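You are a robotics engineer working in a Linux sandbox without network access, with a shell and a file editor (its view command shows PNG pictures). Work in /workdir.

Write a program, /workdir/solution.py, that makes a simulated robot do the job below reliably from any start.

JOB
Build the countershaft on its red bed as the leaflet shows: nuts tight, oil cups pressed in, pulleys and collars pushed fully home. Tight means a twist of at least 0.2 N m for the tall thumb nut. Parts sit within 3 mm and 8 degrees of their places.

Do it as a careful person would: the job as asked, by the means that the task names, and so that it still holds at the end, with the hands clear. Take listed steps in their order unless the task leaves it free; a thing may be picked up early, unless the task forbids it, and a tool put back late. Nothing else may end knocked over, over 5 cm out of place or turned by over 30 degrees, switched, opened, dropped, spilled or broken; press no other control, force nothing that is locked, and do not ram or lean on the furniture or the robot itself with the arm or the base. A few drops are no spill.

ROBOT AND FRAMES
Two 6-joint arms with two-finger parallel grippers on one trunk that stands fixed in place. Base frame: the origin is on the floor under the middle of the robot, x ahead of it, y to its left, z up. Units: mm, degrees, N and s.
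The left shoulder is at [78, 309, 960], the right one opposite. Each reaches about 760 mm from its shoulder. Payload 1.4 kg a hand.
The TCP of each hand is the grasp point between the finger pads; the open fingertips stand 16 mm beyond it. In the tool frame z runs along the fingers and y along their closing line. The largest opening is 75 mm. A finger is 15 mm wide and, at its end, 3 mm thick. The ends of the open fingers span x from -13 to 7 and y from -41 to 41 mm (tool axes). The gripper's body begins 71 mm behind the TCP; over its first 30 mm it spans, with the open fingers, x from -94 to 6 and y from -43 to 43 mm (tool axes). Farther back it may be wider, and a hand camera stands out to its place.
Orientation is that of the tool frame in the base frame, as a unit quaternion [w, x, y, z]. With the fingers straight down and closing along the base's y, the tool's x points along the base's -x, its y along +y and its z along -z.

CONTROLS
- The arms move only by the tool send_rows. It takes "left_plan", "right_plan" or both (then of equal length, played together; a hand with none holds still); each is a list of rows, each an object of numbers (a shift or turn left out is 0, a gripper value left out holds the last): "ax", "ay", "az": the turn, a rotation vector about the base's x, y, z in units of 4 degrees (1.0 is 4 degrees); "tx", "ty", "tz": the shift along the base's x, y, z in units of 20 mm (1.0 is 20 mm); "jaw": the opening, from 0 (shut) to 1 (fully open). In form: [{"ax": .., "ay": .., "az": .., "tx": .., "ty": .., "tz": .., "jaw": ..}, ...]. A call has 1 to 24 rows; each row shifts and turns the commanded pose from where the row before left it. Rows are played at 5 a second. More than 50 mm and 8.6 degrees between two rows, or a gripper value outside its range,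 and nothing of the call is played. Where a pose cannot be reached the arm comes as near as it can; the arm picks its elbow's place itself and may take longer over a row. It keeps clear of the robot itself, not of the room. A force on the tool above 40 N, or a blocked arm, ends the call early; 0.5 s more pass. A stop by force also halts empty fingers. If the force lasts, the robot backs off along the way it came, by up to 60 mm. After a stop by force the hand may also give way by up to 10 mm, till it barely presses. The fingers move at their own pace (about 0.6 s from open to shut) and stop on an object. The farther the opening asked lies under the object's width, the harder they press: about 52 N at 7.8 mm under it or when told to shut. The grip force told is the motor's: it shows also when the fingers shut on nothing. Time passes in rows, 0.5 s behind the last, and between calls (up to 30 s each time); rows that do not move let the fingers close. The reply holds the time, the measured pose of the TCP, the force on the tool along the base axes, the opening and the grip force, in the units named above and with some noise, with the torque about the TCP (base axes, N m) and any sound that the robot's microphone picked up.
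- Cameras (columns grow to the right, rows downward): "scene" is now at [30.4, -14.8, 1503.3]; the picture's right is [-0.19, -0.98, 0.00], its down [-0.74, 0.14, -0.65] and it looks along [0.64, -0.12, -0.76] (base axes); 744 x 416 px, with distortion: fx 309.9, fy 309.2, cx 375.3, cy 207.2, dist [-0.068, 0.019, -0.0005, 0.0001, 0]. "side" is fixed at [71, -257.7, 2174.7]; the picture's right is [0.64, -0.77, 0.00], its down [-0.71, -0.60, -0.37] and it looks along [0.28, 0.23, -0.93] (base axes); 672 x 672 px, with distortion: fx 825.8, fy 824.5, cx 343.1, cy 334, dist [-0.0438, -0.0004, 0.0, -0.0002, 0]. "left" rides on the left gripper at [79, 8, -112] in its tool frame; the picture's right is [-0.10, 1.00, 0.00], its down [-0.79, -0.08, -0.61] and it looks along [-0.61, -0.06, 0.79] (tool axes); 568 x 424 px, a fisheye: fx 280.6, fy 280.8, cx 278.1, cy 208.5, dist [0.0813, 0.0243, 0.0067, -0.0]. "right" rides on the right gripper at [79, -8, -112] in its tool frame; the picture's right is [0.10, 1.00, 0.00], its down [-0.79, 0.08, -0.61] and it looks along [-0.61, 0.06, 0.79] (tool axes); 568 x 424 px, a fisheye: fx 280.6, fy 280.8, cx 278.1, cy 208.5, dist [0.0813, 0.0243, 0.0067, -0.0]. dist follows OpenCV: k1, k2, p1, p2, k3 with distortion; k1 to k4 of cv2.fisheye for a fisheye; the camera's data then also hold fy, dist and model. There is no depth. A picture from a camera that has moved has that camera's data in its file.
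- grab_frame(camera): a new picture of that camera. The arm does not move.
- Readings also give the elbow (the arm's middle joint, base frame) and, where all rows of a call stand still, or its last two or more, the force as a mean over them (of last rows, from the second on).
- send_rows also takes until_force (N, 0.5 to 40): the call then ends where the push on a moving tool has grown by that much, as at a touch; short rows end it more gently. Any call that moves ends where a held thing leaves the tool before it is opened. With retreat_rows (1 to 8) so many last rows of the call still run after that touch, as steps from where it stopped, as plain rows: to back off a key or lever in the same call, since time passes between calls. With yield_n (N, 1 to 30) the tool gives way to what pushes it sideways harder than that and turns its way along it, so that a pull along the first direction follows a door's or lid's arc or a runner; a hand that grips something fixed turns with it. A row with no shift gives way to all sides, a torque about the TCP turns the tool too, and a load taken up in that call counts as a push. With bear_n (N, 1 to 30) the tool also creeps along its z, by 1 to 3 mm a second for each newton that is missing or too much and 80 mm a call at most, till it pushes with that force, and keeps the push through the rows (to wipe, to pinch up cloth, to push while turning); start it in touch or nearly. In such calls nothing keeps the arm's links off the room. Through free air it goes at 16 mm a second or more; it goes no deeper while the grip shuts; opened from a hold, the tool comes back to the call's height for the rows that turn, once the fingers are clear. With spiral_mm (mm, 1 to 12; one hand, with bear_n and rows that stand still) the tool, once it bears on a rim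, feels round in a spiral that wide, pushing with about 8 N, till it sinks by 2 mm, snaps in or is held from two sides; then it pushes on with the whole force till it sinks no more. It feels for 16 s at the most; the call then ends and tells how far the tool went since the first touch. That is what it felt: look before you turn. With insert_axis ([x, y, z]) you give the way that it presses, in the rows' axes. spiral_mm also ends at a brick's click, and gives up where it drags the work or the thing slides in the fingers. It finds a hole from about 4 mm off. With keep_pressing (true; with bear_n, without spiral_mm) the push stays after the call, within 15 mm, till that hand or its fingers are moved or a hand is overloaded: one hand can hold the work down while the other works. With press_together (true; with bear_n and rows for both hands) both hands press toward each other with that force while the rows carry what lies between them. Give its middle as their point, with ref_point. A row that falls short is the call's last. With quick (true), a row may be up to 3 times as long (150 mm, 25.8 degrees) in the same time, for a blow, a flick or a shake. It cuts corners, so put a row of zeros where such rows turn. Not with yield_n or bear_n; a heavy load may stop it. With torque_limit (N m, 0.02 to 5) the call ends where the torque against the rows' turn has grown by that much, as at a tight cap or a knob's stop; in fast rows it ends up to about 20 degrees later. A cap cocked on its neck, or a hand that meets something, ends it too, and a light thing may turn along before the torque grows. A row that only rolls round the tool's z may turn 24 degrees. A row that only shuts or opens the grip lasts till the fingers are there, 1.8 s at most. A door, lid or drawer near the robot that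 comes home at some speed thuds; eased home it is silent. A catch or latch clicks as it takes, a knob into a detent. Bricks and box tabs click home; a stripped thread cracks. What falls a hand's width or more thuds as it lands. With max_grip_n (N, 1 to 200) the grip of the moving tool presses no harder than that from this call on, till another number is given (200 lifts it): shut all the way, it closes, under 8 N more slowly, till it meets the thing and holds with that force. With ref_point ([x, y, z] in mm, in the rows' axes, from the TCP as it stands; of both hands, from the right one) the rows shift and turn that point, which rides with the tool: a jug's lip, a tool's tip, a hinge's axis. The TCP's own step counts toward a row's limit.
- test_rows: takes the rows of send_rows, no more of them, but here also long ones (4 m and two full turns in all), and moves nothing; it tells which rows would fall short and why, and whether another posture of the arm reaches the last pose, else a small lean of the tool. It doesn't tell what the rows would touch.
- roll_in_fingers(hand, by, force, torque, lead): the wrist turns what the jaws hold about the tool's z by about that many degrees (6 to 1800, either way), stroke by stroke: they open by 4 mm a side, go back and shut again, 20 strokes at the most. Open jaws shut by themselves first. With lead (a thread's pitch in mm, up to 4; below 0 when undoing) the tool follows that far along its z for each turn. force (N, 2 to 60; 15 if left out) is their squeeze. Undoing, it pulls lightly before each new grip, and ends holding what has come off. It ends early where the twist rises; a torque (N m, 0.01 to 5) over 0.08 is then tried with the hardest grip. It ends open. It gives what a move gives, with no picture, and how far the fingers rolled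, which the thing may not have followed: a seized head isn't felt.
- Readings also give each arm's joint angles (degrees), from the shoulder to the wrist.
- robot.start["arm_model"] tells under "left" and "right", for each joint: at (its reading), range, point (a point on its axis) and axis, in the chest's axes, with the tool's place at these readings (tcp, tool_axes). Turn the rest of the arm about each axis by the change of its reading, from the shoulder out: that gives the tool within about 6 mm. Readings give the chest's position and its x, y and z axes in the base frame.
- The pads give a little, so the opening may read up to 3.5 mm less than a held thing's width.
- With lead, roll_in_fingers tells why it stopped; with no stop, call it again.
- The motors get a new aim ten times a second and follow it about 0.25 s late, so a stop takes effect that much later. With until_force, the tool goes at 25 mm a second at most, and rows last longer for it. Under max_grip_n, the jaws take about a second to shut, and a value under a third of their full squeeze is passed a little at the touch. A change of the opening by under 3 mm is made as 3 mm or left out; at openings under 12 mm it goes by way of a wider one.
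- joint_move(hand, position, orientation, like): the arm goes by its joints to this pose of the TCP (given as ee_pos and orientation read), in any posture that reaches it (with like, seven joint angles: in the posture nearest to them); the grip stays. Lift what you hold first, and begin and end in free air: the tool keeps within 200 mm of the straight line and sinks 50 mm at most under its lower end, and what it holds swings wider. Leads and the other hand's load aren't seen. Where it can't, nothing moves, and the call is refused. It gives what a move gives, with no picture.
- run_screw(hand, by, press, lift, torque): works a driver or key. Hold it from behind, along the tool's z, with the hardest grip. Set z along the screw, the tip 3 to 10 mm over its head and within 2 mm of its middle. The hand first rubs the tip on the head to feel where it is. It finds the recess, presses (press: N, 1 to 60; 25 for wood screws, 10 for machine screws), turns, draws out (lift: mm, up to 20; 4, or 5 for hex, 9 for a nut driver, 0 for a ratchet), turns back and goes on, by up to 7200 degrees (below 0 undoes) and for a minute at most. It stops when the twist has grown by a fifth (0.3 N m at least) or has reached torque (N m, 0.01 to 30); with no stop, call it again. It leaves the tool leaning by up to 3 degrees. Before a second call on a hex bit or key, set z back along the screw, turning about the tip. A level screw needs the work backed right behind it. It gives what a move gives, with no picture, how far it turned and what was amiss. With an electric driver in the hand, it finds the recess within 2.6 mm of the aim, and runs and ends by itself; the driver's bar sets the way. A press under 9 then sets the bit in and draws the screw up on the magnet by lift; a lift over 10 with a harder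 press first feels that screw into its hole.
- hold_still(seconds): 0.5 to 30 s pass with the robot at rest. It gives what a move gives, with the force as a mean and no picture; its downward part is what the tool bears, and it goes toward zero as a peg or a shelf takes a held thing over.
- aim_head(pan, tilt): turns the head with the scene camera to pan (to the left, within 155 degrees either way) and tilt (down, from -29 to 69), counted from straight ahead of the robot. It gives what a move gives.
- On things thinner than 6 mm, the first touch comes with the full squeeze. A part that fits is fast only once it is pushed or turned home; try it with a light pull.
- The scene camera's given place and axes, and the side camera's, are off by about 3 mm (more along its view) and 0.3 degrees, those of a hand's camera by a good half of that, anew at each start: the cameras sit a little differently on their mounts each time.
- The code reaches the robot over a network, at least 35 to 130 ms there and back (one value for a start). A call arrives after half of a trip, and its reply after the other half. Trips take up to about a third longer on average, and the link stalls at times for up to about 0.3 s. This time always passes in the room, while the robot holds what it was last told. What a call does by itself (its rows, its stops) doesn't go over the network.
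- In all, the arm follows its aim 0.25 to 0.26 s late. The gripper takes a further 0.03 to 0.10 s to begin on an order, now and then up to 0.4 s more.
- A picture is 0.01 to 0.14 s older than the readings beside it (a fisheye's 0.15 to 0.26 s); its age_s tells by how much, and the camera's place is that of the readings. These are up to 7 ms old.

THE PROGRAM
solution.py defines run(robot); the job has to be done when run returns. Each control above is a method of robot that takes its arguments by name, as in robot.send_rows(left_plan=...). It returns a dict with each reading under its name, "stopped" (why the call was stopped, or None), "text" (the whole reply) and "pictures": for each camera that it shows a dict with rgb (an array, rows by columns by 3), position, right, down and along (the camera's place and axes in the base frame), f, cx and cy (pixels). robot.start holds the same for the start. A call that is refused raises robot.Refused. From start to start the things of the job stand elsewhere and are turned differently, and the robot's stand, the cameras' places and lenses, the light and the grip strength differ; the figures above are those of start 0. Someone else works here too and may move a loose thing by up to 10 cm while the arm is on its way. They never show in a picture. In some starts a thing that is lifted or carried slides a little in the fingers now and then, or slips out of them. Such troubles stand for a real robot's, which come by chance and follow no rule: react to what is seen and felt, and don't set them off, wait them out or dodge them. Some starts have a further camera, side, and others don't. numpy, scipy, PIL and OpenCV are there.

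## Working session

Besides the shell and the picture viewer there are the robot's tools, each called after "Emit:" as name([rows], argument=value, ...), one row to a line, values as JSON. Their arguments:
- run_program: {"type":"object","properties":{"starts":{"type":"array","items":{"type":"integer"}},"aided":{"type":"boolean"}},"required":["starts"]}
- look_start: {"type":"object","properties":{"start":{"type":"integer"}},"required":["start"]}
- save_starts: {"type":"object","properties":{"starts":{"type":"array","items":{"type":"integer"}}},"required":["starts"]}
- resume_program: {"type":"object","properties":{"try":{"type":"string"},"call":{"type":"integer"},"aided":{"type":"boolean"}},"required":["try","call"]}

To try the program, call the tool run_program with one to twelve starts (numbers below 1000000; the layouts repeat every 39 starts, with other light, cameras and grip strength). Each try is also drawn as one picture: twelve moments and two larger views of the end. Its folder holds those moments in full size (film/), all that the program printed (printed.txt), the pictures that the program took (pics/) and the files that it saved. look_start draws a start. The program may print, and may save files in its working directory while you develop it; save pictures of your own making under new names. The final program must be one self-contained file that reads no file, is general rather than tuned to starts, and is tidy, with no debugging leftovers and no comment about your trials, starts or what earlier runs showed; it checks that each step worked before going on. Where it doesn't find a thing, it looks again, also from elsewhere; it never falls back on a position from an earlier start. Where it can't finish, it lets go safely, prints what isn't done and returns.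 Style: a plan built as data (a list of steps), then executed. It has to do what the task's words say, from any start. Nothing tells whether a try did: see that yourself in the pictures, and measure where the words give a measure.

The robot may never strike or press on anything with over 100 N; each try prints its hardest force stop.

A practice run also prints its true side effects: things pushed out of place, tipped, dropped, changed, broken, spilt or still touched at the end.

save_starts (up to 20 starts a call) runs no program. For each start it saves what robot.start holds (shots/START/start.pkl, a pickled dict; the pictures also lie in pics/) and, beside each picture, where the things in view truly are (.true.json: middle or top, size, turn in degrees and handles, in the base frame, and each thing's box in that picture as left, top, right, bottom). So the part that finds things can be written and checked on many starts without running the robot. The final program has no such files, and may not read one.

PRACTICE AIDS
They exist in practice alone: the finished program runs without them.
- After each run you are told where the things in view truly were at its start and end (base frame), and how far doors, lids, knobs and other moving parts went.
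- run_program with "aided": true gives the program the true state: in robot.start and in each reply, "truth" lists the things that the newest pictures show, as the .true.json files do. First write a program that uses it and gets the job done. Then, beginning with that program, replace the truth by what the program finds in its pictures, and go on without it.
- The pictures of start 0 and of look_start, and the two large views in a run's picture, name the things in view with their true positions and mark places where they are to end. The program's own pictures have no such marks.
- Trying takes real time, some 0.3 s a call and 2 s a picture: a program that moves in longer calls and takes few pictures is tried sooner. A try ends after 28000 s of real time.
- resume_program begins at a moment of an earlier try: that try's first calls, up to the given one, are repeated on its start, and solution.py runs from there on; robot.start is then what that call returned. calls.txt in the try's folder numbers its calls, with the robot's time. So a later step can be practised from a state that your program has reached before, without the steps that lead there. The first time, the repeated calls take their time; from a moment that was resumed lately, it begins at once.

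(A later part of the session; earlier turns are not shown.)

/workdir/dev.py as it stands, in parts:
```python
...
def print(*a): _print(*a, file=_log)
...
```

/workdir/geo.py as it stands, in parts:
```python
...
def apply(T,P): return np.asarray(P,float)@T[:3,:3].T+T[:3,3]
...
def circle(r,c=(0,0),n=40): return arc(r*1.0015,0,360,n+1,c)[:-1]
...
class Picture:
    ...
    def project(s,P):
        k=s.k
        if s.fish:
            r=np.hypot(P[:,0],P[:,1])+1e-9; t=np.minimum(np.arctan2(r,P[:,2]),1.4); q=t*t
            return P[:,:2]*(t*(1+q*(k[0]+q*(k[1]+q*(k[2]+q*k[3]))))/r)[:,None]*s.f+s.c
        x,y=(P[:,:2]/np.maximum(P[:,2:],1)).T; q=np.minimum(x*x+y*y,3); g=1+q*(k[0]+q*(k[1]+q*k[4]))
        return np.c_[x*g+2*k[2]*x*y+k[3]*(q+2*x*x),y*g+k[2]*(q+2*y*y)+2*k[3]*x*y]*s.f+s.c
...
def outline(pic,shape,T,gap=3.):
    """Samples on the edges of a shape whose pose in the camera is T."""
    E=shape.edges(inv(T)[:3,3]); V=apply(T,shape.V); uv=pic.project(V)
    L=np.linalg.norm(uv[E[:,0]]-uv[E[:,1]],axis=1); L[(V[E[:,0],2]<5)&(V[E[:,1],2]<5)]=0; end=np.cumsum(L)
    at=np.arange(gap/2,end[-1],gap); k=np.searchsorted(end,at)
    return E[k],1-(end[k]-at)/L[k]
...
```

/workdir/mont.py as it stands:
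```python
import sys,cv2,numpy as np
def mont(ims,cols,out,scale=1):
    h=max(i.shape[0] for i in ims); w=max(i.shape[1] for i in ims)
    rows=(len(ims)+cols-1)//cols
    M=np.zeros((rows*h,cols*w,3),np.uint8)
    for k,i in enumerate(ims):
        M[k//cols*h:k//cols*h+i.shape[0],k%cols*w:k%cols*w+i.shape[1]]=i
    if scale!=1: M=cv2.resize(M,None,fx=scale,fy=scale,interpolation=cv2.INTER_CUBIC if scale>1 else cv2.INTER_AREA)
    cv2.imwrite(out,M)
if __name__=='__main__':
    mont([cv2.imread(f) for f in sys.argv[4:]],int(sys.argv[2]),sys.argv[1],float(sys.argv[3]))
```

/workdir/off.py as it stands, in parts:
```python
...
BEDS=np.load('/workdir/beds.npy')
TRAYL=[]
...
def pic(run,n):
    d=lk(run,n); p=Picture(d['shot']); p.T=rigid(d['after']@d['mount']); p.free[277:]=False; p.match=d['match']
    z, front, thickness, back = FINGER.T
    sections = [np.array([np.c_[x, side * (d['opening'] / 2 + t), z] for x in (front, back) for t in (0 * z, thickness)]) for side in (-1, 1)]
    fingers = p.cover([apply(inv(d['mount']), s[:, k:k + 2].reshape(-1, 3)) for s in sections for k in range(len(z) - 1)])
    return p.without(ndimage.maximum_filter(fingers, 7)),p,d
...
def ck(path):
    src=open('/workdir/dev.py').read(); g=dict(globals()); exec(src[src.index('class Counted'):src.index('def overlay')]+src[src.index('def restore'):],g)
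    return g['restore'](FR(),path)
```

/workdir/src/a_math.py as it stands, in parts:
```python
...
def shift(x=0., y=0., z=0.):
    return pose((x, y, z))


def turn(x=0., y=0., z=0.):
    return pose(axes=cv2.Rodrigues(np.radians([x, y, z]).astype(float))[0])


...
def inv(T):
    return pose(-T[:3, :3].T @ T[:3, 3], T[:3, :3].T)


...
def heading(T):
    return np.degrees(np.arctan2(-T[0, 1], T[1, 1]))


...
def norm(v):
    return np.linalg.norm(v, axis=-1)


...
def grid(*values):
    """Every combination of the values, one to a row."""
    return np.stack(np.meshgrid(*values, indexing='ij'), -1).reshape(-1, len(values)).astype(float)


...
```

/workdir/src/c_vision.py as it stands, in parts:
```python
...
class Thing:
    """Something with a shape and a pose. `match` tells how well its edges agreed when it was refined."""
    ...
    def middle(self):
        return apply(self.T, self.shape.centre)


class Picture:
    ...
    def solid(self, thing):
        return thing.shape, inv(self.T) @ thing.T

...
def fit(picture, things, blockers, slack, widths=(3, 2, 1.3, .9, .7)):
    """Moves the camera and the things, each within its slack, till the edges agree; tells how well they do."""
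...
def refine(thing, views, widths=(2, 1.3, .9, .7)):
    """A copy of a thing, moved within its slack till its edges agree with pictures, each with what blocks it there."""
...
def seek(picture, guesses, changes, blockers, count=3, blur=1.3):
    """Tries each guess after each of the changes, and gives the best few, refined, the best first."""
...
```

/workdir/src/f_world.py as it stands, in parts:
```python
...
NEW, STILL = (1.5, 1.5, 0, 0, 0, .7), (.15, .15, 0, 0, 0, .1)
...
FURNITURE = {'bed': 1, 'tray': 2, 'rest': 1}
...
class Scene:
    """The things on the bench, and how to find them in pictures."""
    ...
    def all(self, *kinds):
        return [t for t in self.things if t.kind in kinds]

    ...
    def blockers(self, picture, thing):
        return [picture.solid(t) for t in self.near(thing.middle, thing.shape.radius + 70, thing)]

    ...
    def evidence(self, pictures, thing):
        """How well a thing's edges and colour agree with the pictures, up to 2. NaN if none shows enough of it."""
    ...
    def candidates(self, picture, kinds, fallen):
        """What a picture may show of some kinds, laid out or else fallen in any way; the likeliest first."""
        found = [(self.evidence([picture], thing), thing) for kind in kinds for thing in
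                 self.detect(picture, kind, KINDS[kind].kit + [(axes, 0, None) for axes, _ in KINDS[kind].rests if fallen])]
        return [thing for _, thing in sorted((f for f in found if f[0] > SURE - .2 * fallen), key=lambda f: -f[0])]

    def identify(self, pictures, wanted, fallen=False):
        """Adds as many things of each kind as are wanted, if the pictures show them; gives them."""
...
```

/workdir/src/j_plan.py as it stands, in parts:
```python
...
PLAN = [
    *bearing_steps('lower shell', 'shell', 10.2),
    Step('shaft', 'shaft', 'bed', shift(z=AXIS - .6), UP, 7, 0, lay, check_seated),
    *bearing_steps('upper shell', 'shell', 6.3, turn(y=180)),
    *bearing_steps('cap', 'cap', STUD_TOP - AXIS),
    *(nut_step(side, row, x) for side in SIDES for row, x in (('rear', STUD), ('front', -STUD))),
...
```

```bash
cd /workdir; cat src/j_plan.py dev.py xc.py x8.py x14.py off.py t5.py
```

```text
# ---------------------------------------------------------------- the plan

# A part's seat is the pose `at` in the frame of its base. It comes in from the side `out`, meets the seat's rim
# at `rim`, and the hand has to bring it as near as `rest`. `put` does that; `finish` does the rest and checks it.
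Step = collections.namedtuple('Step', 'name kind base at out rim rest put finish')
STACKS = {'left': ('spacer', 'vee pulley', 'collar'), 'right': ('flanged pulley', 'collar')}
TRIES = 8


def bearing_steps(name, kind, rim, axes=LEVEL):
    return [Step(f'{side} {name}', kind, 'bed', shift(0, s * PEDESTAL, AXIS) @ axes, UP, rim, 0, lay, check_seated)
            for side, s in SIDES.items()]


def nut_step(side, row, x):
    at = shift(x, SIDES[side] * PEDESTAL, AXIS + EAR)
    return Step(f'{side} {row} nut', 'nut', 'bed', at, UP, STUD_TOP - AXIS - EAR, 7.4, start_thread, tighten)


def cup_step(side):
    return Step(f'{side} oil cup', 'oil cup', f'{side} cap', shift(z=CAP_TOP - 7.5), UP, 7.5, 0, set_cup, check_cup)


def ring_step(side, kind):
    widths = [round(np.ptp(SHAPES[k].corners[:, 1]) + .3) for k in STACKS[side][:STACKS[side].index(kind) + 1]]
    at = turn(z=90 - 90 * SIDES[side]) @ shift(y=SHOULDER + sum(widths) - widths[-1] / 2)
    rim = SHAFT_END - SHOULDER - sum(widths[:-1])
    return Step(f'{side} {kind}', kind, 'shaft', at, at[:3, 1], rim, rim - 8, slide_on, push_home)


PLAN = [
    *bearing_steps('lower shell', 'shell', 10.2),
    Step('shaft', 'shaft', 'bed', shift(z=AXIS - .6), UP, 7, 0, lay, check_seated),
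    *bearing_steps('upper shell', 'shell', 6.3, turn(y=180)),
    *bearing_steps('cap', 'cap', STUD_TOP - AXIS),
    *(nut_step(side, row, x) for side in SIDES for row, x in (('rear', STUD), ('front', -STUD))),
    *(cup_step(side) for side in SIDES),
    ring_step('left', 'spacer'),
    ring_step('left', 'vee pulley'),
    ring_step('right', 'flanged pulley'),
    ring_step('left', 'collar'),
    ring_step('right', 'collar'),
]


def perform(bench, step, whim):
    seat = Seat(bench, step)
    for _ in range(4):
        if step.name not in bench.placed:
            if bench.doubtful is not None or not any(t.kind == step.kind for t in bench.loose()):
                search(bench)
            route = choose_route(bench, seat, whim)
            print('==', step.name, route.arm.hand, 'score %.1f' % route.score, route.thing.middle, 'z', (route.start @ route.hold.T)[:3, 2], (seat.at() @ route.hold.T)[:3, 2], 'stop', None if route.stop is None else route.stop[:3, 3], 'c', bench.robot.n, 't', bench.robot.clock)  #D
            take(bench, route)
            if route.stop is None:
                step.put(bench, route.arm, seat)
            else:
                set_down(bench, route.arm, route.stop)
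    if step.name not in bench.placed:
        raise Trouble(f'the {step.kind} does not come to lie so that it can be fitted')
    step.finish(bench, seat)


def clear_hand(bench):
    """Gets the hand that is at work empty and clear. A part on its way goes back, or else to a free spot."""
    arm = bench.busy
    if arm.held and arm.emptied:
        arm.held.T = arm.carried
        bench.lose(arm.held)
        arm.held = None
    if arm.held is None:
        arm.load = 0.
        arm.jaws(arm.opening + 10)
    elif arm.held in bench.placed.values():
        let_go(bench, arm)
    else:
        lying = standing(arm.held.kind, pose(axes=arm.carried[:3, :3]))
        places = np.array([arm.source] + [shift(*point) @ lying for point, _ in free_spots(bench, arm.held)])
        scores = rate(bench, arm, places @ inv(arm.grip), arm.opening + 10, 0)
        return set_down(bench, arm, places[np.argmax(scores > NEVER)])
    withdraw(arm)


def persist(bench, name, action):
    """Does an action, and after a trouble clears the hand, checks the furniture and tries anew."""
    for attempt in range(TRIES):
        try:
            if attempt and bench.busy:
                clear_hand(bench)
            if attempt:
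                follow_furniture(bench)
            action(attempt)
            return True
        except (Trouble, bench.robot.Refused) as trouble:
            print(f'{name}: {trouble}')
            dev_trouble(bench, name, trouble)  #D
    return False


def leave(bench):
    if bench.busy and (bench.busy.held or bench.busy.opening < OPEN / 2):
        clear_hand(bench)
    park(bench)


def run(robot):
    bench, todo = Bench(robot), list(PLAN)
    if persist(bench, 'taking stock', lambda attempt: take_stock(bench)):
        while todo and persist(bench, todo[0].name, lambda attempt: perform(bench, todo[0], attempt)):
            todo.pop(0)
    persist(bench, 'clearing the hands', lambda attempt: leave(bench))
    print('Not done: ' + ', '.join(step.name for step in todo) if todo else 'The countershaft is built.')


# ------------- DEV ONLY
import pickle, time
TILT = False; T0 = time.time()
np.set_printoptions(precision=2, suppress=True, linewidth=200)
_print = print; _log = open('log.txt', 'w', buffering=1)
def print(*a): _print(*a, file=_log)
class Counted:
    def __init__(s, robot, n=0): s.r, s.start, s.Refused, s.n, s.pics = robot, robot.start, robot.Refused, n, 0
    def __getattr__(s, k):
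        def call(**kw):
            s.n += 1; r = getattr(s.r, k)(**kw); s.last = r
            odd = [l for l in r['text'].split('\n') if l and not l.startswith(('left_', 'right_', 'chest', 'head', 'clock', 'left joints', 'right joints', 'truth'))]
            if odd and k != 'grab_frame': print('   !', k, [l[:300] for l in odd])
            s.truth = r.get('truth', None) or s.__dict__.get('truth'); s.clock = r.get('clock', s.__dict__.get('clock'))
            return r
        return call
def overlay(picture, things, name):
    im = cv2.resize(picture.rgb[:290 if picture.fisheye else None, :, ::-1].astype(np.uint8), None, fx=3, fy=3, interpolation=cv2.INTER_CUBIC)
    solids = [picture.solid(t) for t in things]
    for k, (s, M) in enumerate(solids):
        if norm(apply(M, s.centre)) - s.radius > 330: continue
        p = picture.outline(s, M, [o for o in solids[:k] + solids[k + 1:] if norm(o[1][:3, 3] - M[:3, 3]) < o[0].radius + s.radius + 30], 4)[0]
        if len(p):
            for u, v in picture.project(p): cv2.circle(im, (int((u + .5) * 48 - 8), int((v + .5) * 48 - 8)), 10, (255, 255, 0), -1, cv2.LINE_AA, 4)
    cv2.imwrite(name, im[::-1, ::-1], [cv2.IMWRITE_JPEG_QUALITY, 85])
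def truths(r):
    tr = r.get('truth') or []; return tr['things'] if isinstance(tr, dict) else tr
_glance, _check = Bench.glance, Bench.check_grip
def glance(self, arm):
    T0 = arm.tool
    pre = dict(things=[(t.kind, t.T, t.slack, t.pivot) for t in self.things], held=arm.held and (arm.held.kind, arm.grip), tool=arm.tool, mount=arm.mount, q=arm.q, order=arm.order, pull=arm.pull, opening=arm.opening, hand=arm.hand, load=arm.load, call=self.robot.n + 1, reply={k: v for k, v in arm.reply.items() if k not in ('pictures', 'truth', 'text')})
    picture, bare = _glance(self, arm); self.robot.pics += 1
    shot = dict(self.robot.last['pictures'][arm.hand]); shot['rgb'] = cv2.imencode('.png', shot['rgb'])[1]; tr = truths(self.robot.last)
    pickle.dump(dict(pre, shot=shot, after=arm.tool, match=picture.match, truth=tr), open(f'l{self.robot.pics}.pkl', 'wb'))
    print(f'  look {self.robot.pics} c{self.robot.n} {arm.hand[0]} m{picture.match:.2f} d', gap(T0, arm.tool).round(1), 'p %.1f' % arm.pull[0])
    if TILT and tr: print('      tilts', [(round(x['centre'][1]), round(x['centre'][2]), x['tilt']) for x in tr if 'shell' in x['name'] and x['centre'][2] > 785])
    if not arm.held: overlay(picture, self.things, f'o{self.robot.pics}.jpg')
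    return picture, bare
def check_grip(self, arm, picture, slack):
    g0 = arm.carried; _check(self, arm, picture, slack); tr = truths(self.robot.last); t = arm.held; o = ''
    if tr:
        bed = [x for x in tr if 'bed' in x['name']]; off = np.array(bed[0]['centre']) - self.placed['bed'].middle if bed else self.__dict__.get('off', 0); self.off = off
        x = min(tr, key=lambda x: norm(x['centre'] - t.middle - off)); o = 'true-est', (x['centre'] - t.middle - off).round(1), x['tilt']
    print('    held %.2f' % t.match, gap(g0, arm.carried).round(1), *o)
    overlay(picture, self.things + [t], f'o{self.robot.pics}.jpg')
Bench.glance, Bench.check_grip = glance, check_grip
def dev_trouble(b, name, e):
    _print('TROUBLE', name, 'c', b.robot.n, 'look', b.robot.pics, str(e)[:90]); checkpoint(b, 't%d' % b.robot.n)
def checkpoint(b, name):
    r = b.robot; st = {k: v for k, v in b.__dict__.items() if k != 'robot'}
    def plain(o, memo):
        if isinstance(o, (Thing, Arm, Chain)):
            if id(o) not in memo:
                memo[id(o)] = d = {'__c': type(o).__name__}
                d.update({k: plain(v, memo) for k, v in o.__dict__.items() if k not in ('robot', 'shape', 'reply')})
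            return memo[id(o)]
        if isinstance(o, dict): return {k: plain(v, memo) for k, v in o.items()}
        if type(o) in (list, tuple): return type(o)(plain(v, memo) for v in o)
        return o
    pickle.dump((r.n, r.pics, plain(st, {})), open(name + '.ck', 'wb')); print('CHECKPOINT', name, 'call', r.n, 'clock', r.clock, 'real', round(time.time() - T0))
def restore(robot, path):
    n, pics, st = pickle.load(open(path, 'rb')); r = Counted(robot, n); r.pics = pics; memo = {}
    def back(o):
        if isinstance(o, dict) and '__c' in o:
            if id(o) not in memo:
                memo[id(o)] = x = object.__new__(globals()[o['__c']])
                x.__dict__.update({k: back(v) for k, v in o.items() if k != '__c'})
                if o['__c'] == 'Thing': x.shape = SHAPES[x.kind]
                if o['__c'] == 'Arm': x.robot = r
            return memo[id(o)]
        if isinstance(o, dict): return {k: back(v) for k, v in o.items()}
        if isinstance(o, (list, tuple)): return type(o)(back(v) for v in o)
        return o
    b = object.__new__(Bench); b.__dict__.update(back(st)); b.robot = r
    return b
def resync(b):
    for a in b.arms.values(): a.note(b.robot.start); a.jump(a.chain.at(a.q+a.lag.mean(0)))
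def report(b):
    r=truths(b.robot.grab_frame(camera='scene'))
    bed=[x for x in r if 'bed' in x['name']]
    if bed:
        B=inv(shift(*bed[0]['centre'][:2],740)@turn(z=bed[0]['yaw']+90))
        for x in r: print('  T',x['name'],apply(B,x['centre']).round(1),x['yaw']-bed[0]['yaw'],x['tilt'])
def go(b,first=0,last=None):
    for k,step in list(enumerate(PLAN))[first:last]:
        if not persist(b,step.name,lambda attempt: perform(b,step,attempt)): _print('GAVE UP',step.name); break
        checkpoint(b,'s%d'%k)
    persist(b,'clear',lambda attempt: leave(b)); report(b); _print('end: real',round(time.time()-T0),'cpu',round(time.process_time()),'calls',b.robot.n,'pics',b.robot.pics)
def setup(robot):
    b=Bench(Counted(robot))
    if not persist(b,'stock',lambda attempt: take_stock(b)): return
    print('missing',missing(b)); checkpoint(b,'stock'); return b
def run(robot): go(setup(robot))
def run(robot):
    b=restore(robot,'/workdir/runs/030_start22/s12.ck')
    for t in b.things: t.T=rigid(t.T); t.pivot=rigid(t.pivot)
    resync(b)
    global TRIES; TRIES=3
    go(b,13)
from lib import *
class Fake:
    def __init__(s,n): s.start=start(n); s.n=0
def truth_of(n):
    d=json.load(open(f'/workdir/shots/{n}/pics/000_scene.true.json')); return d['things'] if isinstance(d,dict) else d
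BEDS=np.load('/workdir/beds.npy')
TRAYL=[]
for y, s in ((212, 1), (-152, -1)):
    TRAYL += [('lower shell', 465, y, 773.9), ('upper shell', 530, y, 752), ('cap', 615, y, 752), ('nut', 465, y + 68 * s, 752), ('nut', 530, y + 68 * s, 752), ('oil cup', 615, y + 68 * s, 754)]
TRAYL += [('spacer', 464.5, 348, 765.2), ('vee pulley', 550.6, 348, 781), ('collar', 635.5, 348, 766.4), ('flanged pulley', 499.2, -288, 778.8), ('collar', 600.3, -288, 766.4)]
def pic(run,n):
    d=lk(run,n); p=Picture(d['shot']); p.T=rigid(d['after']@d['mount']); p.free[277:]=False; p.match=d['match']
    z, front, thickness, back = FINGER.T
    sections = [np.array([np.c_[x, side * (d['opening'] / 2 + t), z] for x in (front, back) for t in (0 * z, thickness)]) for side in (-1, 1)]
    fingers = p.cover([apply(inv(d['mount']), s[:, k:k + 2].reshape(-1, 3)) for s in sections for k in range(len(z) - 1)])
    return p.without(ndimage.maximum_filter(fingers, 7)),p,d
class FR:
    def __init__(s): s.start=None; s.Refused=Exception
def ck(path):
    src=open('/workdir/dev.py').read(); g=dict(globals()); exec(src[src.index('class Counted'):src.index('def overlay')]+src[src.index('def restore'):],g)
    return g['restore'](FR(),path)
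from off import *
import lib,time
lib.print=lambda *a:None
ALL=collections.Counter(s.kind for s in PLAN)
for s in sys.argv[1:]:
    run='031_start'+s; b=ck(f'runs/{run}/stock.ck')
    off=b.placed['bed'].middle[:2]-BEDS[int(s)][:2]
    true=[(k.replace('lower ','').replace('upper ',''),np.array(p[:2])+off) for k,*p in TRAYL]
    for n in range(1,17):
        p,_,d=pic(run,n); sc=Scene(); sc.things=[Thing(k,T) for k,T,_,_ in lk(run,min(n+1,16))['things']]
        got={};false=[]
        for t in sc.candidates(p,ALL,False):
            e=sc.evidence([p],t); k=[i for i,(kind,xy) in enumerate(true) if kind==t.kind and norm(xy-t.middle[:2])<14]
            if t.kind=='shaft' and norm(t.middle[:2]-sc.all('rest')[0].middle[:2])<10: k=[17]
            if k: got.setdefault(k[0],e)
            else: false.append((t.kind,round(e,2),t.middle.round()))
        print(s,'%2d'%n,'m%.2f'%p.match,' '.join('%3d'%(100*got[k]) if k in got else '  .' for k in (0,1,2,3,4,5,12,13,14,17,6,7,8,9,10,11,15,16)),false[:2],flush=True)
```

```bash
cd /workdir; cat lib.py | head -30; cat x13.py; ls runs | tr '\n' ' ' | tail -c 900; grep -n "peck\|slid\|==\|gauge\|pushed" runs/036_start22/log.txt | cut -c1-170
```

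```text
import glob,pickle,json,sys
exec(''.join(open(f).read() for f in sorted(glob.glob('/workdir/src/[a-x]_*.py'))))
from mont import mont
np.set_printoptions(precision=2,suppress=True,linewidth=200)
def start(s): return pickle.load(open(f'/workdir/shots/{s}/start.pkl','rb'))
def toolpose(rd,h):
    o=rd[h+'_orientation']; return pose(rd[h+'_ee_pos'],Rotation.from_quat(list(o[1:])+[o[0]]).as_matrix())
def lk(run,n):
    d=pickle.load(open(f'/workdir/runs/{run}/l{n}.pkl','rb')); d['shot']['rgb']=cv2.imdecode(d['shot']['rgb'],1); return d
def run(robot):
    b=Bench(Counted(robot)); L,R=b.arms['left'],b.arms['right']; out=[]
    C=np.array([500,60,900.])
    R.jump(parking(R)); L.jump(parking(L))
    for roll,op in ((-45,25),(-45,75),(0,25),(0,75),(-80,25),(40,25)):
        TL=shift(*(C-[0,0,45]))@aim(15,-20,roll)
        opts=[shift(*C)@aim(t,y)@shift(.3*230-79,0,112-.95*230) for t in (70,60,50) for y in (70,60,50,40)]
        TR=[T for T in opts if R.body.ease(T[None])[0]>-2][0]
        print(L.body.ease(TL[None]),TR)
        try:
            L.move(TL,free=False); L.jaws(op); R.move(TR,free=False)
        except Exception as e: print(roll,e); continue
        r=b.robot.grab_frame(camera='right'); s=b.robot.grab_frame(camera='scene')
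        out.append((r['pictures']['right'],s['pictures']['scene'],L.tool,R.tool,R.mount,L.opening))
    pickle.dump(out,open('hand.pkl','wb'))
004_start0 005_start0 006_start0 007_start0 008_start0 009_start0 010_start0 011_start0 011_start101 011_start202 012_start0 013_start0 013_start1 013_start2 014_start0 014_start1 014_start2 015_start0 015_start1 015_start2 016_start0 017_start0 018_start0 019_start0 020_start0 021_start0 022_start0 023_start2 024_start2 025_start2 026_start2 027_start2 028_start1 028_start2 028_start22 028_start25 029_start1 029_start22 029_start25 029_start7 030_start1 030_start2 030_start22 030_start25 031_start1 031_start11 031_start14 031_start18 031_start2 031_start22 031_start24 031_start25 031_start30 031_start33 031_start37 031_start5 032_start22 033_start22 034_start0 035_start0 036_start22 1:== left spacer left score -3.1 [460.96 344.91 764.77] z [-0. -0. -1.] [ 0.49 -0.17 -0.86] stop None c 666 t 1343.8
21:  peck 1 -23.5 [-0.03  0.01  0.39] part [ 8.82 25.59  0.31 -1.37  1.08 -1.92]
26:  slid 23.0 [  0.24 -44.    -0.26  -0.27   0.34   0.06] [ 0.48 -1.5   1.34 -1.63  0.47  0.47]
28:  gauge spacer 0.4 0.44 [ 0.01  6.07  0.06  0.01 -0.01 -0.05]
31:  pushed [ 0.63  0.21 -3.23 -0.2   0.41  0.72] [3.7, 9.0, -1.1]
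36:  gauge spacer 0.62 0.62 [-0.03  1.77 -0.23  0.29  0.03 -0.59]
39:  pushed [ 1.21  0.94 -2.8   0.3   0.37  1.01] [5.6, 14.8, -1.7]
44:  gauge spacer 0.65 0.65 [-0.1   0.74 -0.32 -0.15 -0.04 -0.32]
46:== left vee pulley left score -4.4 [547.02 346.3  780.59] z [ 0.17  0.   -0.98] [ 0.62 -0.22 -0.75] stop None c 730 t 1442.6
68:  peck 1 -18.4 [ 0.57 -0.19  0.17] part [ 7.79 20.81  0.17 -1.8  -0.84 -1.3 ]
73:  slid 14.5 [ -0.06 -27.41   0.54   0.55  -0.     0.57] [ 0.53 -0.09 -1.44 -1.36 -0.16  0.6 ]
77:  gauge vee pulley 0.57 0.57 [-0.3  12.55  0.1   0.25 -0.09 -0.39]
80:  pushed [-1.46  0.77 -4.94  0.24  0.68  0.4 ] [3.4, 10.1, -0.3]
83:  gauge vee pulley 0.64 0.64 [-0.16  0.43 -0.17 -0.28  0.05 -0.43]
85:== right flanged pulley right score -3.5 [ 499.17 -286.86  778.49] z [ 0.17 -0.   -0.98] [ 0.49 -0.17 -0.86] stop None c 769 t 1505.0
104:  peck 2 -14.7 [ 0.03 -0.01 -0.23] part [-11.73 -33.9   -0.15   1.77  -0.26   0.69]
107:  slid 25.5 [ -0.06 -39.33  -0.09  -0.16  -0.25  -0.2 ] [ 0.35 -0.25 -1.78 -0.57  1.12  0.25]
109:  gauge flanged pulley 0.61 0.62 [-0.04 11.47  0.64  0.39  0.86 -0.23]
112:  pushed [ 0.23  1.4  -3.02  0.61 -0.14 -0.39] [-5.0, -10.7, 0.1]
115:  gauge flanged pulley 0.73 0.74 [ 0.41 -1.01 -0.    0.15  0.02 -0.17]
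117:== left collar left score -5.3 [630.92 347.79 767.02] z [ 0.5   0.01 -0.87] [ 0.62 -0.22 -0.75] stop None c 817 t 1573.6
139:  peck 1 -15.5 [ 0.32 -0.11  0.28] part [ 1.98  4.71  0.28 -0.92  0.53 -1.23]
144:  slid 0.0 [  0.56 -15.92   0.17  -1.14   0.17  -1.26] [ 0.7  -1.27  0.18 -0.45 -1.81  0.83]
148:  gauge collar 0.65 0.65 [ 0.02  7.27  0.03 -0.69 -0.02 -0.94]
151:  pushed [ 0.62 -0.69 -2.94 -0.18  0.68  0.64] [4.0, 8.0, -0.7]
154:  gauge collar 0.68 0.68 [ 0.03 -0.36 -0.3  -0.16 -0.04 -0.01]
156:== right collar right score -4.6 [ 599.58 -286.88  767.02] z [ 0.42 -0.   -0.91] [ 0.56 -0.19 -0.81] stop None c 857 t 1637.6
173:  peck 0 -3.0 [-0.26  0.09  0.19] part [ -6.03 -16.59   0.19  -0.16   0.09  -0.14]
177:  peck 1 -3.2 [ 0.17 -0.06  0.43] part [ -5.52 -16.48   0.41  -0.17  -0.07  -0.04]
180:  slid 9.0 [ 0.25 -3.44  0.3   0.96 -0.27 -0.51] [ 0.62  1.22 -1.57 -0.29  0.13  0.45]
182:  gauge collar 0.28 0.31 [-0.19  6.98  0.61  1.62  0.   -0.77]
200:== right collar right score -24.5 [ 570.08 -106.51  752.41] z [ 0.06  0.22 -0.97] [ 0.22  0.6  -0.77] stop None c 894 t 1694.2
219:  peck 2 -5.6 [-0.44  0.15 -0.42] part [ -5.32 -14.08  -0.43   0.36   0.04   0.16]
222:  slid 16.5 [  0.06 -20.08  -0.89  -0.11  -0.19   0.24] [ 0.36  0.62 -0.78  0.15  0.47  0.48]
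224:  gauge collar 0.76 0.65 [ 0.17  1.05 -1.91 -0.1   0.27  0.32]
227:  pushed [ 0.31  0.21 -0.84  0.25 -0.06 -0.19] [-6.4, -11.0, 0.6]
230:  gauge collar 0.55 0.55 [-0.03 -0.27 -0.62  0.34 -0.12  0.67]
```

```bash
cd /workdir; cat > t8.py <<'E'
from off import *
import lib,time
lib.print=lambda *a:None
ALL=collections.Counter(s.kind for s in PLAN)
for s in sys.argv[1:]:
    run='031_start'+s; b=ck(f'runs/{run}/stock.ck')
    off=b.placed['bed'].middle[:2]-BEDS[int(s)][:2]
    true=[(k.replace('lower ','').replace('upper ',''),np.array(p[:2])+off) for k,*p in TRAYL]
    P={n:pic(run,n)[0] for n in (2,3,4,5,6,7,10,11,12,13,14,15)}
    for sub in ((2,5,7,10,13,15),(2,4,5,6,7,10,12,13,14,15)):
        sc=Scene(); sc.things=[Thing(t.kind,t.T) for t in b.things if t.kind in FURNITURE]
        t0=time.time(); added=sc.identify([P[n] for n in sub],ALL); t0=time.time()-t0
        got={};false=[]
        for t in added:
            e=sc.evidence([P[n] for n in sub],t); k=[i for i,(kind,xy) in enumerate(true) if kind==t.kind and norm(xy-t.middle[:2])<14]
            if t.kind=='shaft' and norm(t.middle[:2]-sc.all('rest')[0].middle[:2])<10: k=[17]
            if k: got.setdefault(k[0],e)
            else: false.append((t.kind,round(e,2),t.middle.round()))
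        print('%2s'%s,len(sub),'%3ds'%t0,' '.join('%3d'%(100*np.nan_to_num(got[k])) if k in got else '  .' for k in (0,1,2,3,4,5,12,13,14,17,6,7,8,9,10,11,15,16)),false[:2],flush=True)
E
(python3 t8.py 1 11 14 18 2 22 > /tmp/a.txt 2>&1 &  python3 t8.py 24 25 30 33 37 5 > /tmp/b.txt 2>&1; wait); cat /tmp/a.txt /tmp/b.txt
```

```text
 1 6  32s 156 156 176 145 149 127 136 139 134 151 147 158 171 149 142 131 156 126 []
 1 10  52s 153 158 174 148 152 128 140 140 135 146 147 157 171 149 143 133 152 125 []
11 6  32s 144 149 172 135 142   .   . 119 109 140 136 153 174 141 135 125 150 114 []
11 10  56s 145 150 172 140 147 126   . 123 131 138 139 150 170 142 135 126 146 114 []
14 6  29s 151 152 173 146 147   . 132 123 118 149 150 156 172 149 144 130 154 119 []
14 10  49s 153 152 173 150 152 130 138 127 136 145 150 155 170 151 144 129 153 127 []
18 6  28s 150 146 162 133 144 123   . 121 130 142 134 152 168 143 136 128 153 119 []
18 10  48s 150 146 165 142 147 125   . 126 130 140 133 150 167 143 135 126 151 117 []
 2 6  30s 153 154 176 143 142 127   . 124 134 143 142 155 174 147 139 122 155 122 []
 2 10  49s 154 154 175 146 146 130   . 128 134 139 145 155 172 146 138 122 153 122 []
22 6  30s 149 147 161 133 139 118   . 115   . 141 137 151 175 141 132 128 149 114 []
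22 10  48s 144 148 163 136 142 119   . 119 121 137 137 148 172 139 130 128 143 121 []
24 6  32s 140 148 173 138 141 128   . 118   . 141 134 151 172 140 138   . 149 114 []
24 10  52s 139 148 171 142 146 128   . 124 128 137 136 148 168 141 135   . 148 122 []
25 6  31s 151 150 174 141 144 126   . 119 131 147 136 153 166 144 138 133 152 121 []
25 10  55s 151 151 172 145 148 125   . 124 132 144 139 150 166 144 138 130 150 120 []
30 6  29s 153 152 173 139 153 131 135 124 135   . 139 152 179 144 140 130 160 124 [('shaft', np.float64(1.52), array([455.,  28., 774.]))]
30 10  52s 153 154 173 144 154 130 142 130 134   . 139 152 175 145 141 131 157 124 [('shaft', np.float64(1.48), array([455.,  28., 774.]))]
33 6  29s 150 150 163 139 143 119   . 116 125 145 138 152 176 144 136 125 152 115 []
33 10  48s 149 150 165 142 147 120   . 121 125 141 140 149 173 145 135 126 152 121 []
37 6  28s 151 155 166 144 146 122   . 132 131 144 148 159 169 145 144 127 153 123 []
37 10  49s 149 154 168 146 149 125   . 134 134 141 148 160 170 147 142 129 151 128 []
 5 6  30s 150 147 162 139 142 120 132 117 125 149 132 150 177 140 133 132 151 115 []
 5 10  50s 147 147 165 142 145 120 137 122 124 143 132 149 167 140 133 132 148 113 []
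```

```bash
cd /workdir; cat > t9.py <<'E'
from off import *
import lib,time
lib.print=lambda *a:None
def crop(p,t,name,sc,size=34):
    c=p.project(apply(inv(p.T),t.middle[None]))[0]; z=7
    M=np.array([[z,0,-(c[0]-size/2)*z],[0,z,-(c[1]-size/2)*z]],float)
    im=cv2.warpAffine(p.rgb[:,:,::-1].astype(np.uint8),M,(size*z,size*z),flags=cv2.INTER_CUBIC)
    pts=p.outline(*p.solid(t),sc.blockers(p,t),2)[0]
    if len(pts):
        for u,v in p.project(pts)*z+M[:,2]: cv2.circle(im,(int(u),int(v)),1,(255,255,0),-1)
    return np.ascontiguousarray(im[::-1,::-1])
if __name__=='__main__':
  rows=[]
  for s in ('11','22','24'):
    run='031_start'+s; b=ck(f'runs/{run}/stock.ck')
    sc=Scene(); sc.things=[Thing(t.kind,t.T) for t in b.things if t.kind in FURNITURE]
    P={n:pic(run,n)[0] for n in (2,3,4,5,6,7)}
    c=[t for t in sc.candidates(P[7],['spacer'],False) if t.middle[0]<500][0]
    row=[]
    for n,p in P.items():
        tr=refine(Thing(c.kind,c.T,(1,1,0,0,0,1)),[(p,sc.blockers(p,c))],(1.5,1,.7))
        im=crop(p,tr,'',sc,50); cv2.putText(im,'%d %.2f %.2f'%(n,sc.evidence([p],c),tr.match),(5,15),0,.5,(255,255,255)); row.append(im)
    print(s,c.middle,heading(c.T)); rows.append(np.hstack(row))
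  cv2.imwrite('v/m.jpg',np.vstack(rows))
E
python3 t9.py
```

```text
11 [468.41 346.42 764.77] -0.037120508049020985
22 [461.33 345.04 764.77] 2.611145310803906
24 [459.66 348.82 764.77] 1.9145491450429608
```

View /workdir/v/m.jpg

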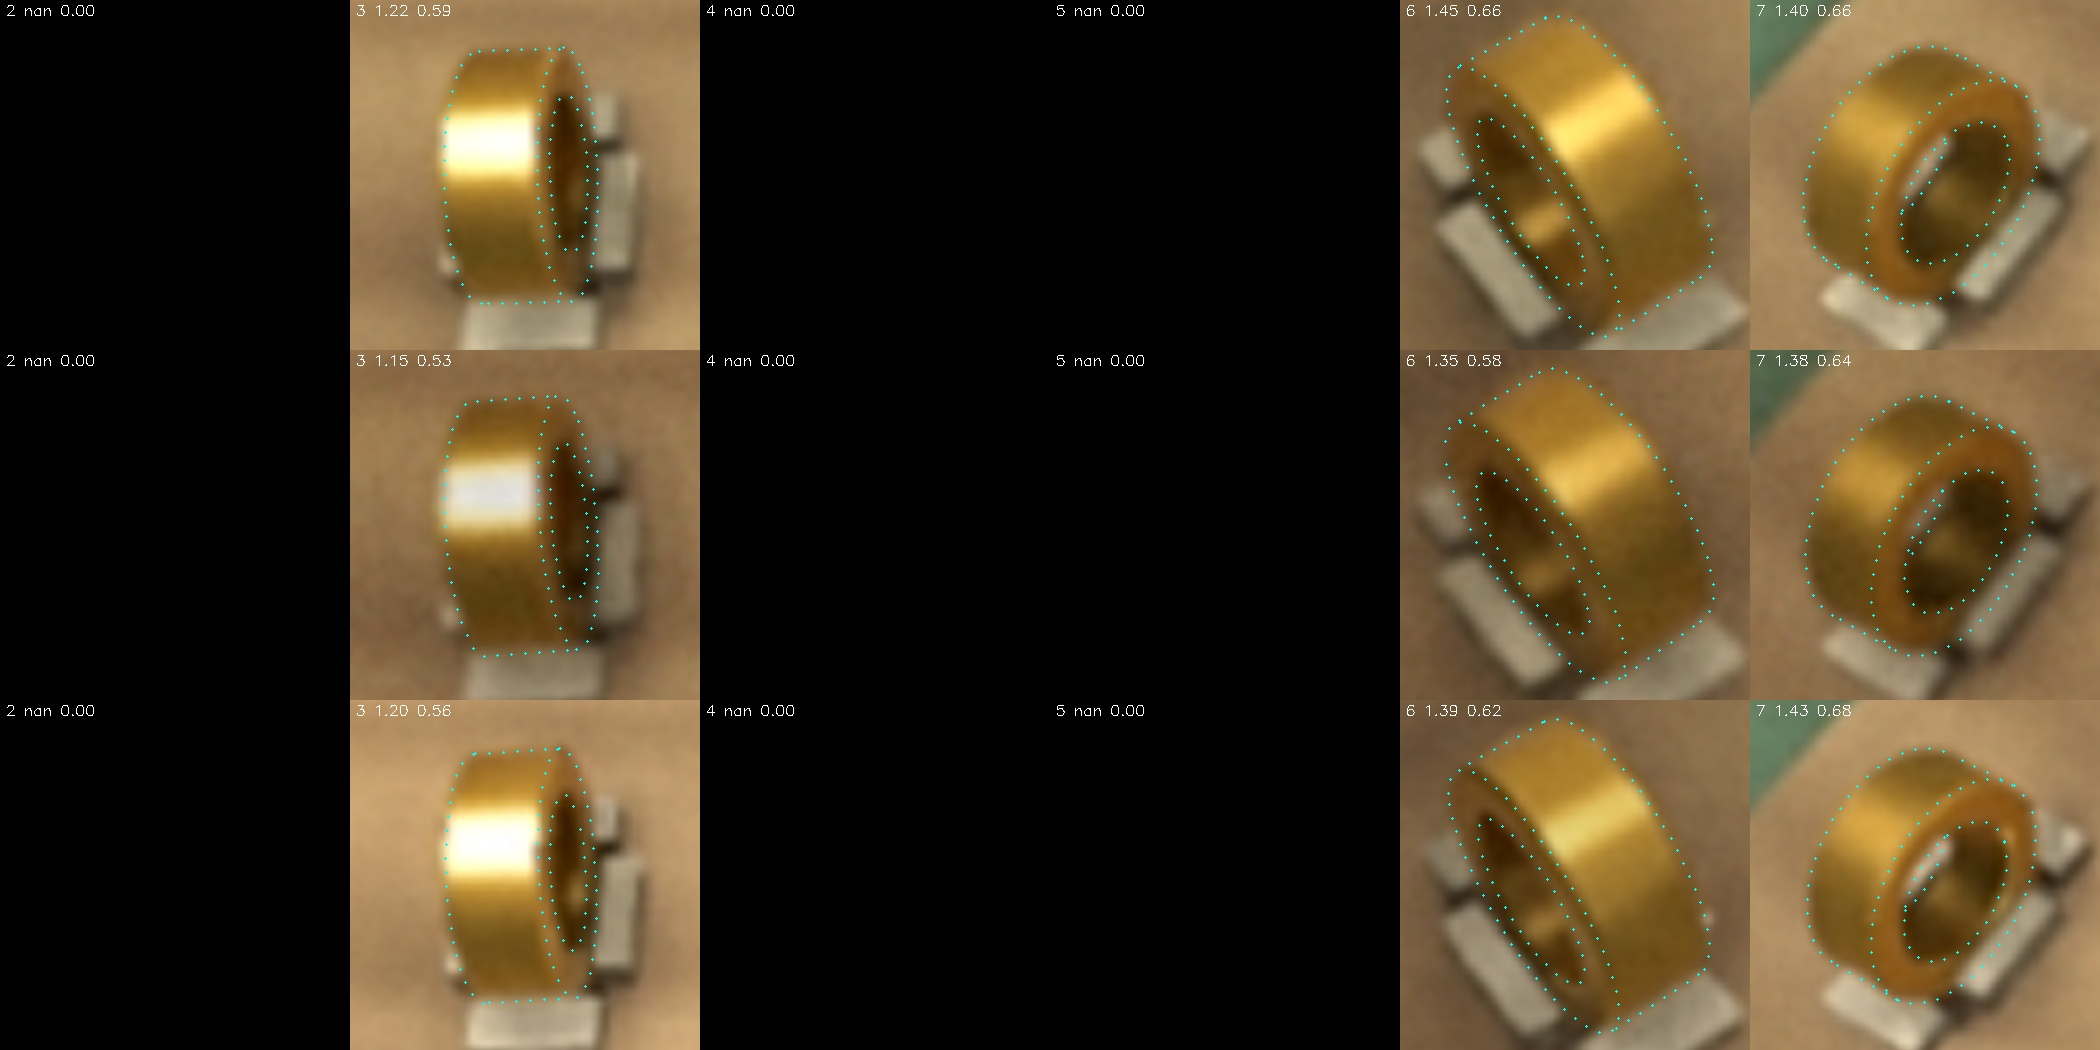

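```bash
cd /workdir; cat > t.py <<'E'
from t9 import *
for s in ('11','24'):
    run='031_start'+s; b=ck(f'runs/{run}/stock.ck')
    sc=Scene(); sc.things=[Thing(t.kind,t.T) for t in b.things if t.kind in FURNITURE]
    P={n:pic(run,n)[0] for n in range(1,17)}
    for kind,n in (('spacer',7),('oil cup',13),('vee pulley',5),('collar',13)):
        c=sorted(sc.candidates(P[n],[kind],False)[:2],key=lambda t:t.middle[0] if kind=='spacer' else 0)[0]
        print(kind,[(n,round(float(sc.evidence([p],c)),2),int(norm(p.T[:3,3]-c.middle))) for n,p in P.items() if sc.evidence([p],c)>-1])
b=ck('runs/031_start30/stock.ck'); print([(t.kind,t.middle) for t in b.all('rest','shaft','bed')]); print([(x['name'],x['centre']) for x in lk('031_start30',2)['truth'] if 'shaft' in x['name'] or 'rest' in x['name']])
E
python3 t.py
```

```text
spacer [(3, 1.22, 223), (6, 1.45, 178), (7, 1.4, 234), (9, 0.91, 507), (10, 1.07, 440), (13, 0.54, 724), (14, 0.57, 719)]
oil cup [(1, 1.15, 505), (5, 0.93, 666), (9, 1.28, 298), (11, 1.18, 321), (12, 1.26, 243), (13, 1.23, 265), (14, 1.21, 304), (15, 1.25, 283), (16, 1.23, 305)]
vee pulley [(1, 1.32, 275), (3, 1.38, 268), (4, 1.31, 193), (5, 1.32, 187), (6, 1.22, 221), (7, 1.04, 255), (8, 1.42, 259), (9, 1.12, 515), (10, 1.1, 463), (13, 1.12, 726)]
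collar [(1, 1.14, 559), (5, 0.85, 727), (6, 0.84, 738), (9, 1.24, 320), (12, 1.38, 237), (13, 1.26, 228), (15, 1.25, 296), (16, 1.28, 300)]
spacer [(3, 1.2, 224), (6, 1.39, 180), (7, 1.43, 236), (9, 0.87, 557), (10, 0.92, 453), (13, 0.39, 726), (14, 0.42, 720)]
oil cup [(1, 1.11, 485), (5, 0.43, 670), (9, 1.22, 287), (11, 1.11, 324), (12, 1.21, 240), (13, 1.23, 268), (14, 1.13, 306), (15, 1.16, 285), (16, 1.21, 308)]
vee pulley [(3, 1.37, 271), (4, 1.37, 194), (5, 1.37, 188), (6, 1.24, 224), (7, 1.05, 259), (8, 1.44, 264), (9, 1.17, 560), (10, 1.03, 473), (13, 1.11, 728)]
collar [(1, 1.19, 538), (5, 0.87, 731), (9, 1.33, 302), (12, 1.38, 233), (13, 1.22, 231), (15, 1.26, 299), (16, 1.21, 302)]
[('bed', array([591.18,  62.19, 785.95])), ('rest', array([450.95,  64.26, 753.3 ]))]
[('countershaft bed', [594.0, 62.0, 786.0]), ('stepped countershaft', [457.0, 28.0, 774.0])]
```

```bash
cd /workdir; cat > t.py <<'E'
from t9 import *
import glob
for f in sorted(glob.glob('runs/03[01]_*/stock.ck')):
    b=ck(f); run=f.split('/')[1]; tr={x['name']:x for n in (1,2) for x in lk(run,n)['truth']}
    off=b.placed['bed'].middle-tr['countershaft bed']['centre']
    print(run,off.round(1),(b.all('rest')[0].middle-off-tr['stepped countershaft']['centre']).round(1),round(heading(b.all('rest')[0].T),1),tr['stepped countershaft']['centre'],[(t.middle-off)[:2].round() for t in b.all('tray')])
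print(list(tr))
E
python3 t.py; python3 mont.py v/m.jpg 2 .45 runs/031_start30/o2.jpg runs/031_start30/o10.jpg
```

```text
030_start1 [ 4.1  3.9 -0.1] [ -3.3  -0.1 -20.6] -7.4 [488.0, 32.0, 774.0] [array([ 572., -221.]), array([569., 279.])]
030_start2 [ 7.1  3.3 -0. ] [  0.3   0.5 -20.7] 10.9 [492.0, 29.0, 774.0] [array([570., 280.]), array([ 570., -220.])]
030_start22 [-4.9 -0.7 -0. ] [ -0.3   0.5 -20.7] 0.2 [480.0, 30.0, 774.0] [array([ 574., -218.]), array([572., 279.])]
030_start25 [ 1.9  1.3 -0.1] [  0.    0.2 -20.6] 9.9 [476.0, 24.0, 774.0] [array([ 572., -225.]), array([572., 280.])]
031_start1 [ 3.2  4.4 -0.1] [  0.   -0.3 -20.6] -6.8 [488.0, 32.0, 774.0] [array([569., 279.]), array([ 570., -221.])]
031_start11 [ 3.6 -2.2 -0.1] [ -0.7  -0.2 -20.6] 4.5 [456.0, 26.0, 774.0] [array([ 569., -221.]), array([570., 279.])]
031_start14 [-3.5  0.7 -0.1] [ -1.2  -1.3 -20.6] 0.3 [480.0, 30.0, 774.0] [array([571., 282.]), array([ 570., -221.])]
031_start18 [ 6.4 -0.7 -0.1] [  0.4   0.1 -20.6] 2.1 [459.0, 32.0, 774.0] [array([ 570., -220.]), array([570., 279.])]
031_start2 [ 7.4  3.6 -0.1] [  0.1   0.7 -20.6] 10.9 [492.0, 29.0, 774.0] [array([ 570., -220.]), array([570., 280.])]
031_start22 [-4.5 -0.1 -0. ] [ -0.4   0.1 -20.7] -0.0 [480.0, 30.0, 774.0] [array([572., 278.]), array([ 574., -219.])]
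031_start24 [-5.6 -3.2 -0.1] [ -2.3   8.  -20.6] 12.8 [463.0, 26.0, 774.0] [array([569., 282.]), array([ 574., -222.])]
031_start25 [ 2.7  1.2 -0.1] [ -0.1   0.7 -20.6] 9.8 [476.0, 24.0, 774.0] [array([ 572., -225.]), array([571., 280.])]
031_start30 [-2.8  0.2 -0.1] [ -3.2  36.1 -20.6] 5.5 [457.0, 28.0, 774.0] [array([569., 280.]), array([ 577., -219.])]
031_start33 [ 3.1  3.7 -0.1] [ -0.4  -0.3 -20.6] -7.3 [456.0, 32.0, 774.0] [array([ 569., -221.]), array([570., 279.])]
031_start37 [ 5.8 -0.2 -0.1] [ -5.5  -0.5 -20.6] 19.2 [480.0, 24.0, 774.0] [array([ 569., -224.]), array([569., 280.])]
031_start5 [ 1.2 -2.2 -0.1] [  0.   -0.  -20.6] -1.7 [463.0, 35.0, 774.0] [array([ 569., -220.]), array([569., 280.])]
['countershaft bed', 'bearing shell', 'bearing cap', 'stepped countershaft', 'brass spacer ring', 'vee pulley', 'black stop collar', 'flanged belt pulley', 'tall thumb nut', 'oil cup']
```

View /workdir/v/m.jpg

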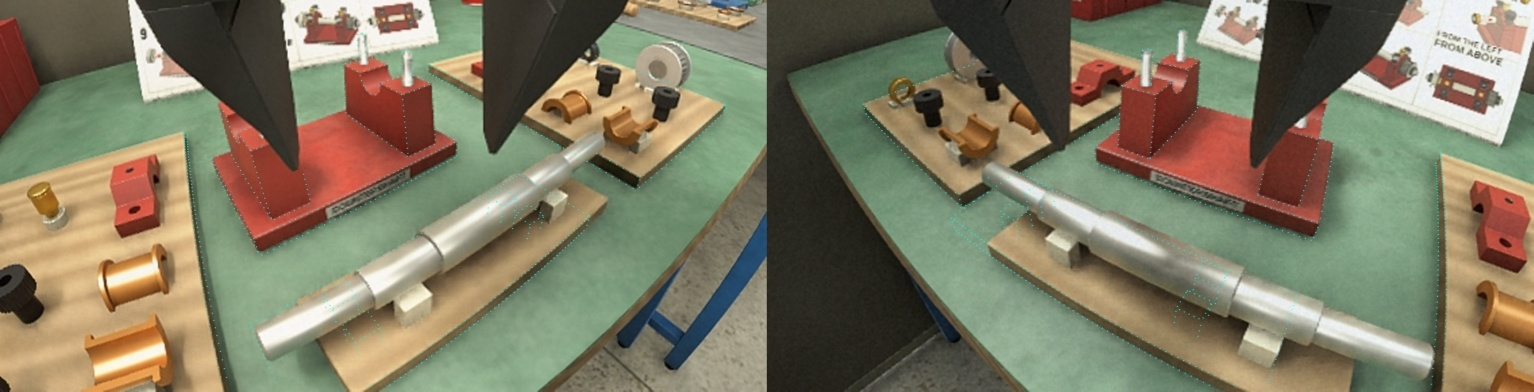

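```bash
cd /workdir; cat > t.py <<'E'
from t9 import *
import glob
def settle(sc,pictures):
    changes=grid(range(-10,11),range(-45,46),[0],[0],[0],np.arange(-4.5,5,1.5))
    for piece in sc.all('rest','tray'):
        views=[(p,sc.blockers(p,piece)) for p in pictures if norm(p.T[:3,3]-piece.middle)<420]
        guesses=[piece]+[seek(p,[piece],changes,bl)[0] for p,bl in views]
        piece.T=max((refine(g,views) for g in guesses),key=lambda t:t.match).T
    for p in pictures: p.match=fit(p,sc.things,[],(2,2,2,.6,.6,.6))
for f in sorted(glob.glob('runs/031_*/stock.ck')):
    run=f.split('/')[1]; tr={x['name']:x for n in (1,2) for x in lk(run,n)['truth']}
    sc=Scene(); sc.things=[Thing(k,T,NEW) for k,T,_,_ in lk(run,1)['things']]
    P=[pic(run,n)[0] for n in (1,2,9,10)]
    def show():
        bed=sc.all('bed')[0]; n=int(run[9:]); 
        M=shift(*tr['countershaft bed']['centre'][:2],740)@turn(z=heading(bed.T))@inv(bed.T)
        ty=sorted(sc.all('tray'),key=lambda t:t.middle[1])
        print(run[9:],(apply(M,sc.all('rest')[0].middle)-tr['stepped countershaft']['centre'])[:2].round(1),*[(apply(M,t.middle)[:2]-c).round(1) for t,c in zip(ty,((570,-220),(570,280)))],np.round([heading(t.T) for t in ty],1),np.round([p.match for p in P],2))
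    show(); t0=time.time()
    for _ in range(2): settle(sc,P)
    show()
print(time.time()-t0)
E
python3 t.py
```

```text
1 [-0.1 -0.6] [-0.4 -0.5] [ 0.4 -0.6] [-0.   0.3] [0.8  0.72 0.8  0.76]
1 [0.2 0.3] [0.4 0.3] [-0.1 -0.2] [ 0. -0.] [0.8  0.72 0.8  0.76]
11 [-0.4  0.8] [-0.9 -0.8] [ 0.5 -0. ] [-0.2  0. ] [0.82 0.73 0.78 0.71]
11 [0.1 0.3] [-0.4  0.1] [ 0.6 -0.3] [-0.1 -0.1] [0.82 0.73 0.78 0.71]
14 [-5.6  0.1] [-1.8 -1. ] [3.1 2.6] [-0.2  0.7] [0.69 0.66 0.8  0.7 ]
14 [-1.2 -1. ] [ 0.2 -0.3] [0.6 2. ] [0.4 1.2] [0.78 0.72 0.8  0.7 ]
18 [-1.2  0.2] [-1.4 -1.9] [-0.8  1.3] [-0.2  0.2] [0.79 0.77 0.79 0.73]
18 [-0.   0.1] [-0.6 -0. ] [-0.3 -0.6] [-0.2 -0. ] [0.8  0.76 0.79 0.73]
2 [-2.  0.] [-1.8 -2.5] [-1.9  2.3] [-0.1  0.3] [0.82 0.73 0.78 0.76]
2 [0.4 0.6] [0.5 0.3] [-0.3 -0.2] [0. 0.] [0.82 0.73 0.78 0.76]
22 [-0.   0.4] [3.9 1.4] [ 3.  -0.7] [0.3 1.3] [0.73 0.7  0.8  0.74]
22 [-0.5  0.6] [3.6 1.8] [ 2.1 -1.8] [0.1 1.1] [0.74 0.7  0.81 0.74]
24 [0.2 0.2] [ 4.9 -1.1] [ 1.5 -0.5] [ 0.9 -0.1] [0.78 0.74 0.77 0.66]
24 [-1.3  0.4] [ 4.8 -1.5] [ 0.3 -0.3] [ 0.8 -0.3] [0.78 0.75 0.77 0.71]
25 [-2.3 -0.4] [-0.5 -7.3] [0.8 0.9] [-0.8 -0.3] [0.77 0.75 0.81 0.76]
25 [-0.3  0.6] [ 1.4 -4.5] [ 1.5 -0.3] [-0.9 -0.4] [0.78 0.75 0.8  0.76]
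30 [-2.2 28.5] [5.6 3.5] [ 2.  -3.3] [0.3 0. ] [0.79 0.73 0.75 0.71]
30 [ 0.8 -0.1] [6.3 1.6] [-0.1 -0. ] [0.5 0.1] [0.84 0.73 0.8  0.74]
33 [-0.  -0.5] [-0.9 -1.2] [0.2 0.6] [-0.1  0.3] [0.77 0.69 0.81 0.78]
33 [-0.8 -0.2] [-0.8 -0.3] [-0.8 -0.6] [-0.1 -0.1] [0.77 0.69 0.8  0.77]
37 [-0.2  0. ] [ 0.3 -3.9] [ 1.2 -1.3] [ 1.  -0.1] [0.83 0.77 0.77 0.76]
37 [-0.8  0.8] [ 0.6 -3.6] [0.4 0.1] [ 1.1 -0.3] [0.82 0.77 0.78 0.76]
5 [0.2 0.8] [-0.7 -0.6] [-0.1  0.8] [-0.1  0.2] [0.76 0.71 0.85 0.78]
5 [-0.9  0.4] [-0.8  0.2] [-1.2 -0.2] [-0.2 -0.1] [0.76 0.71 0.85 0.78]
1.5050444602966309
```

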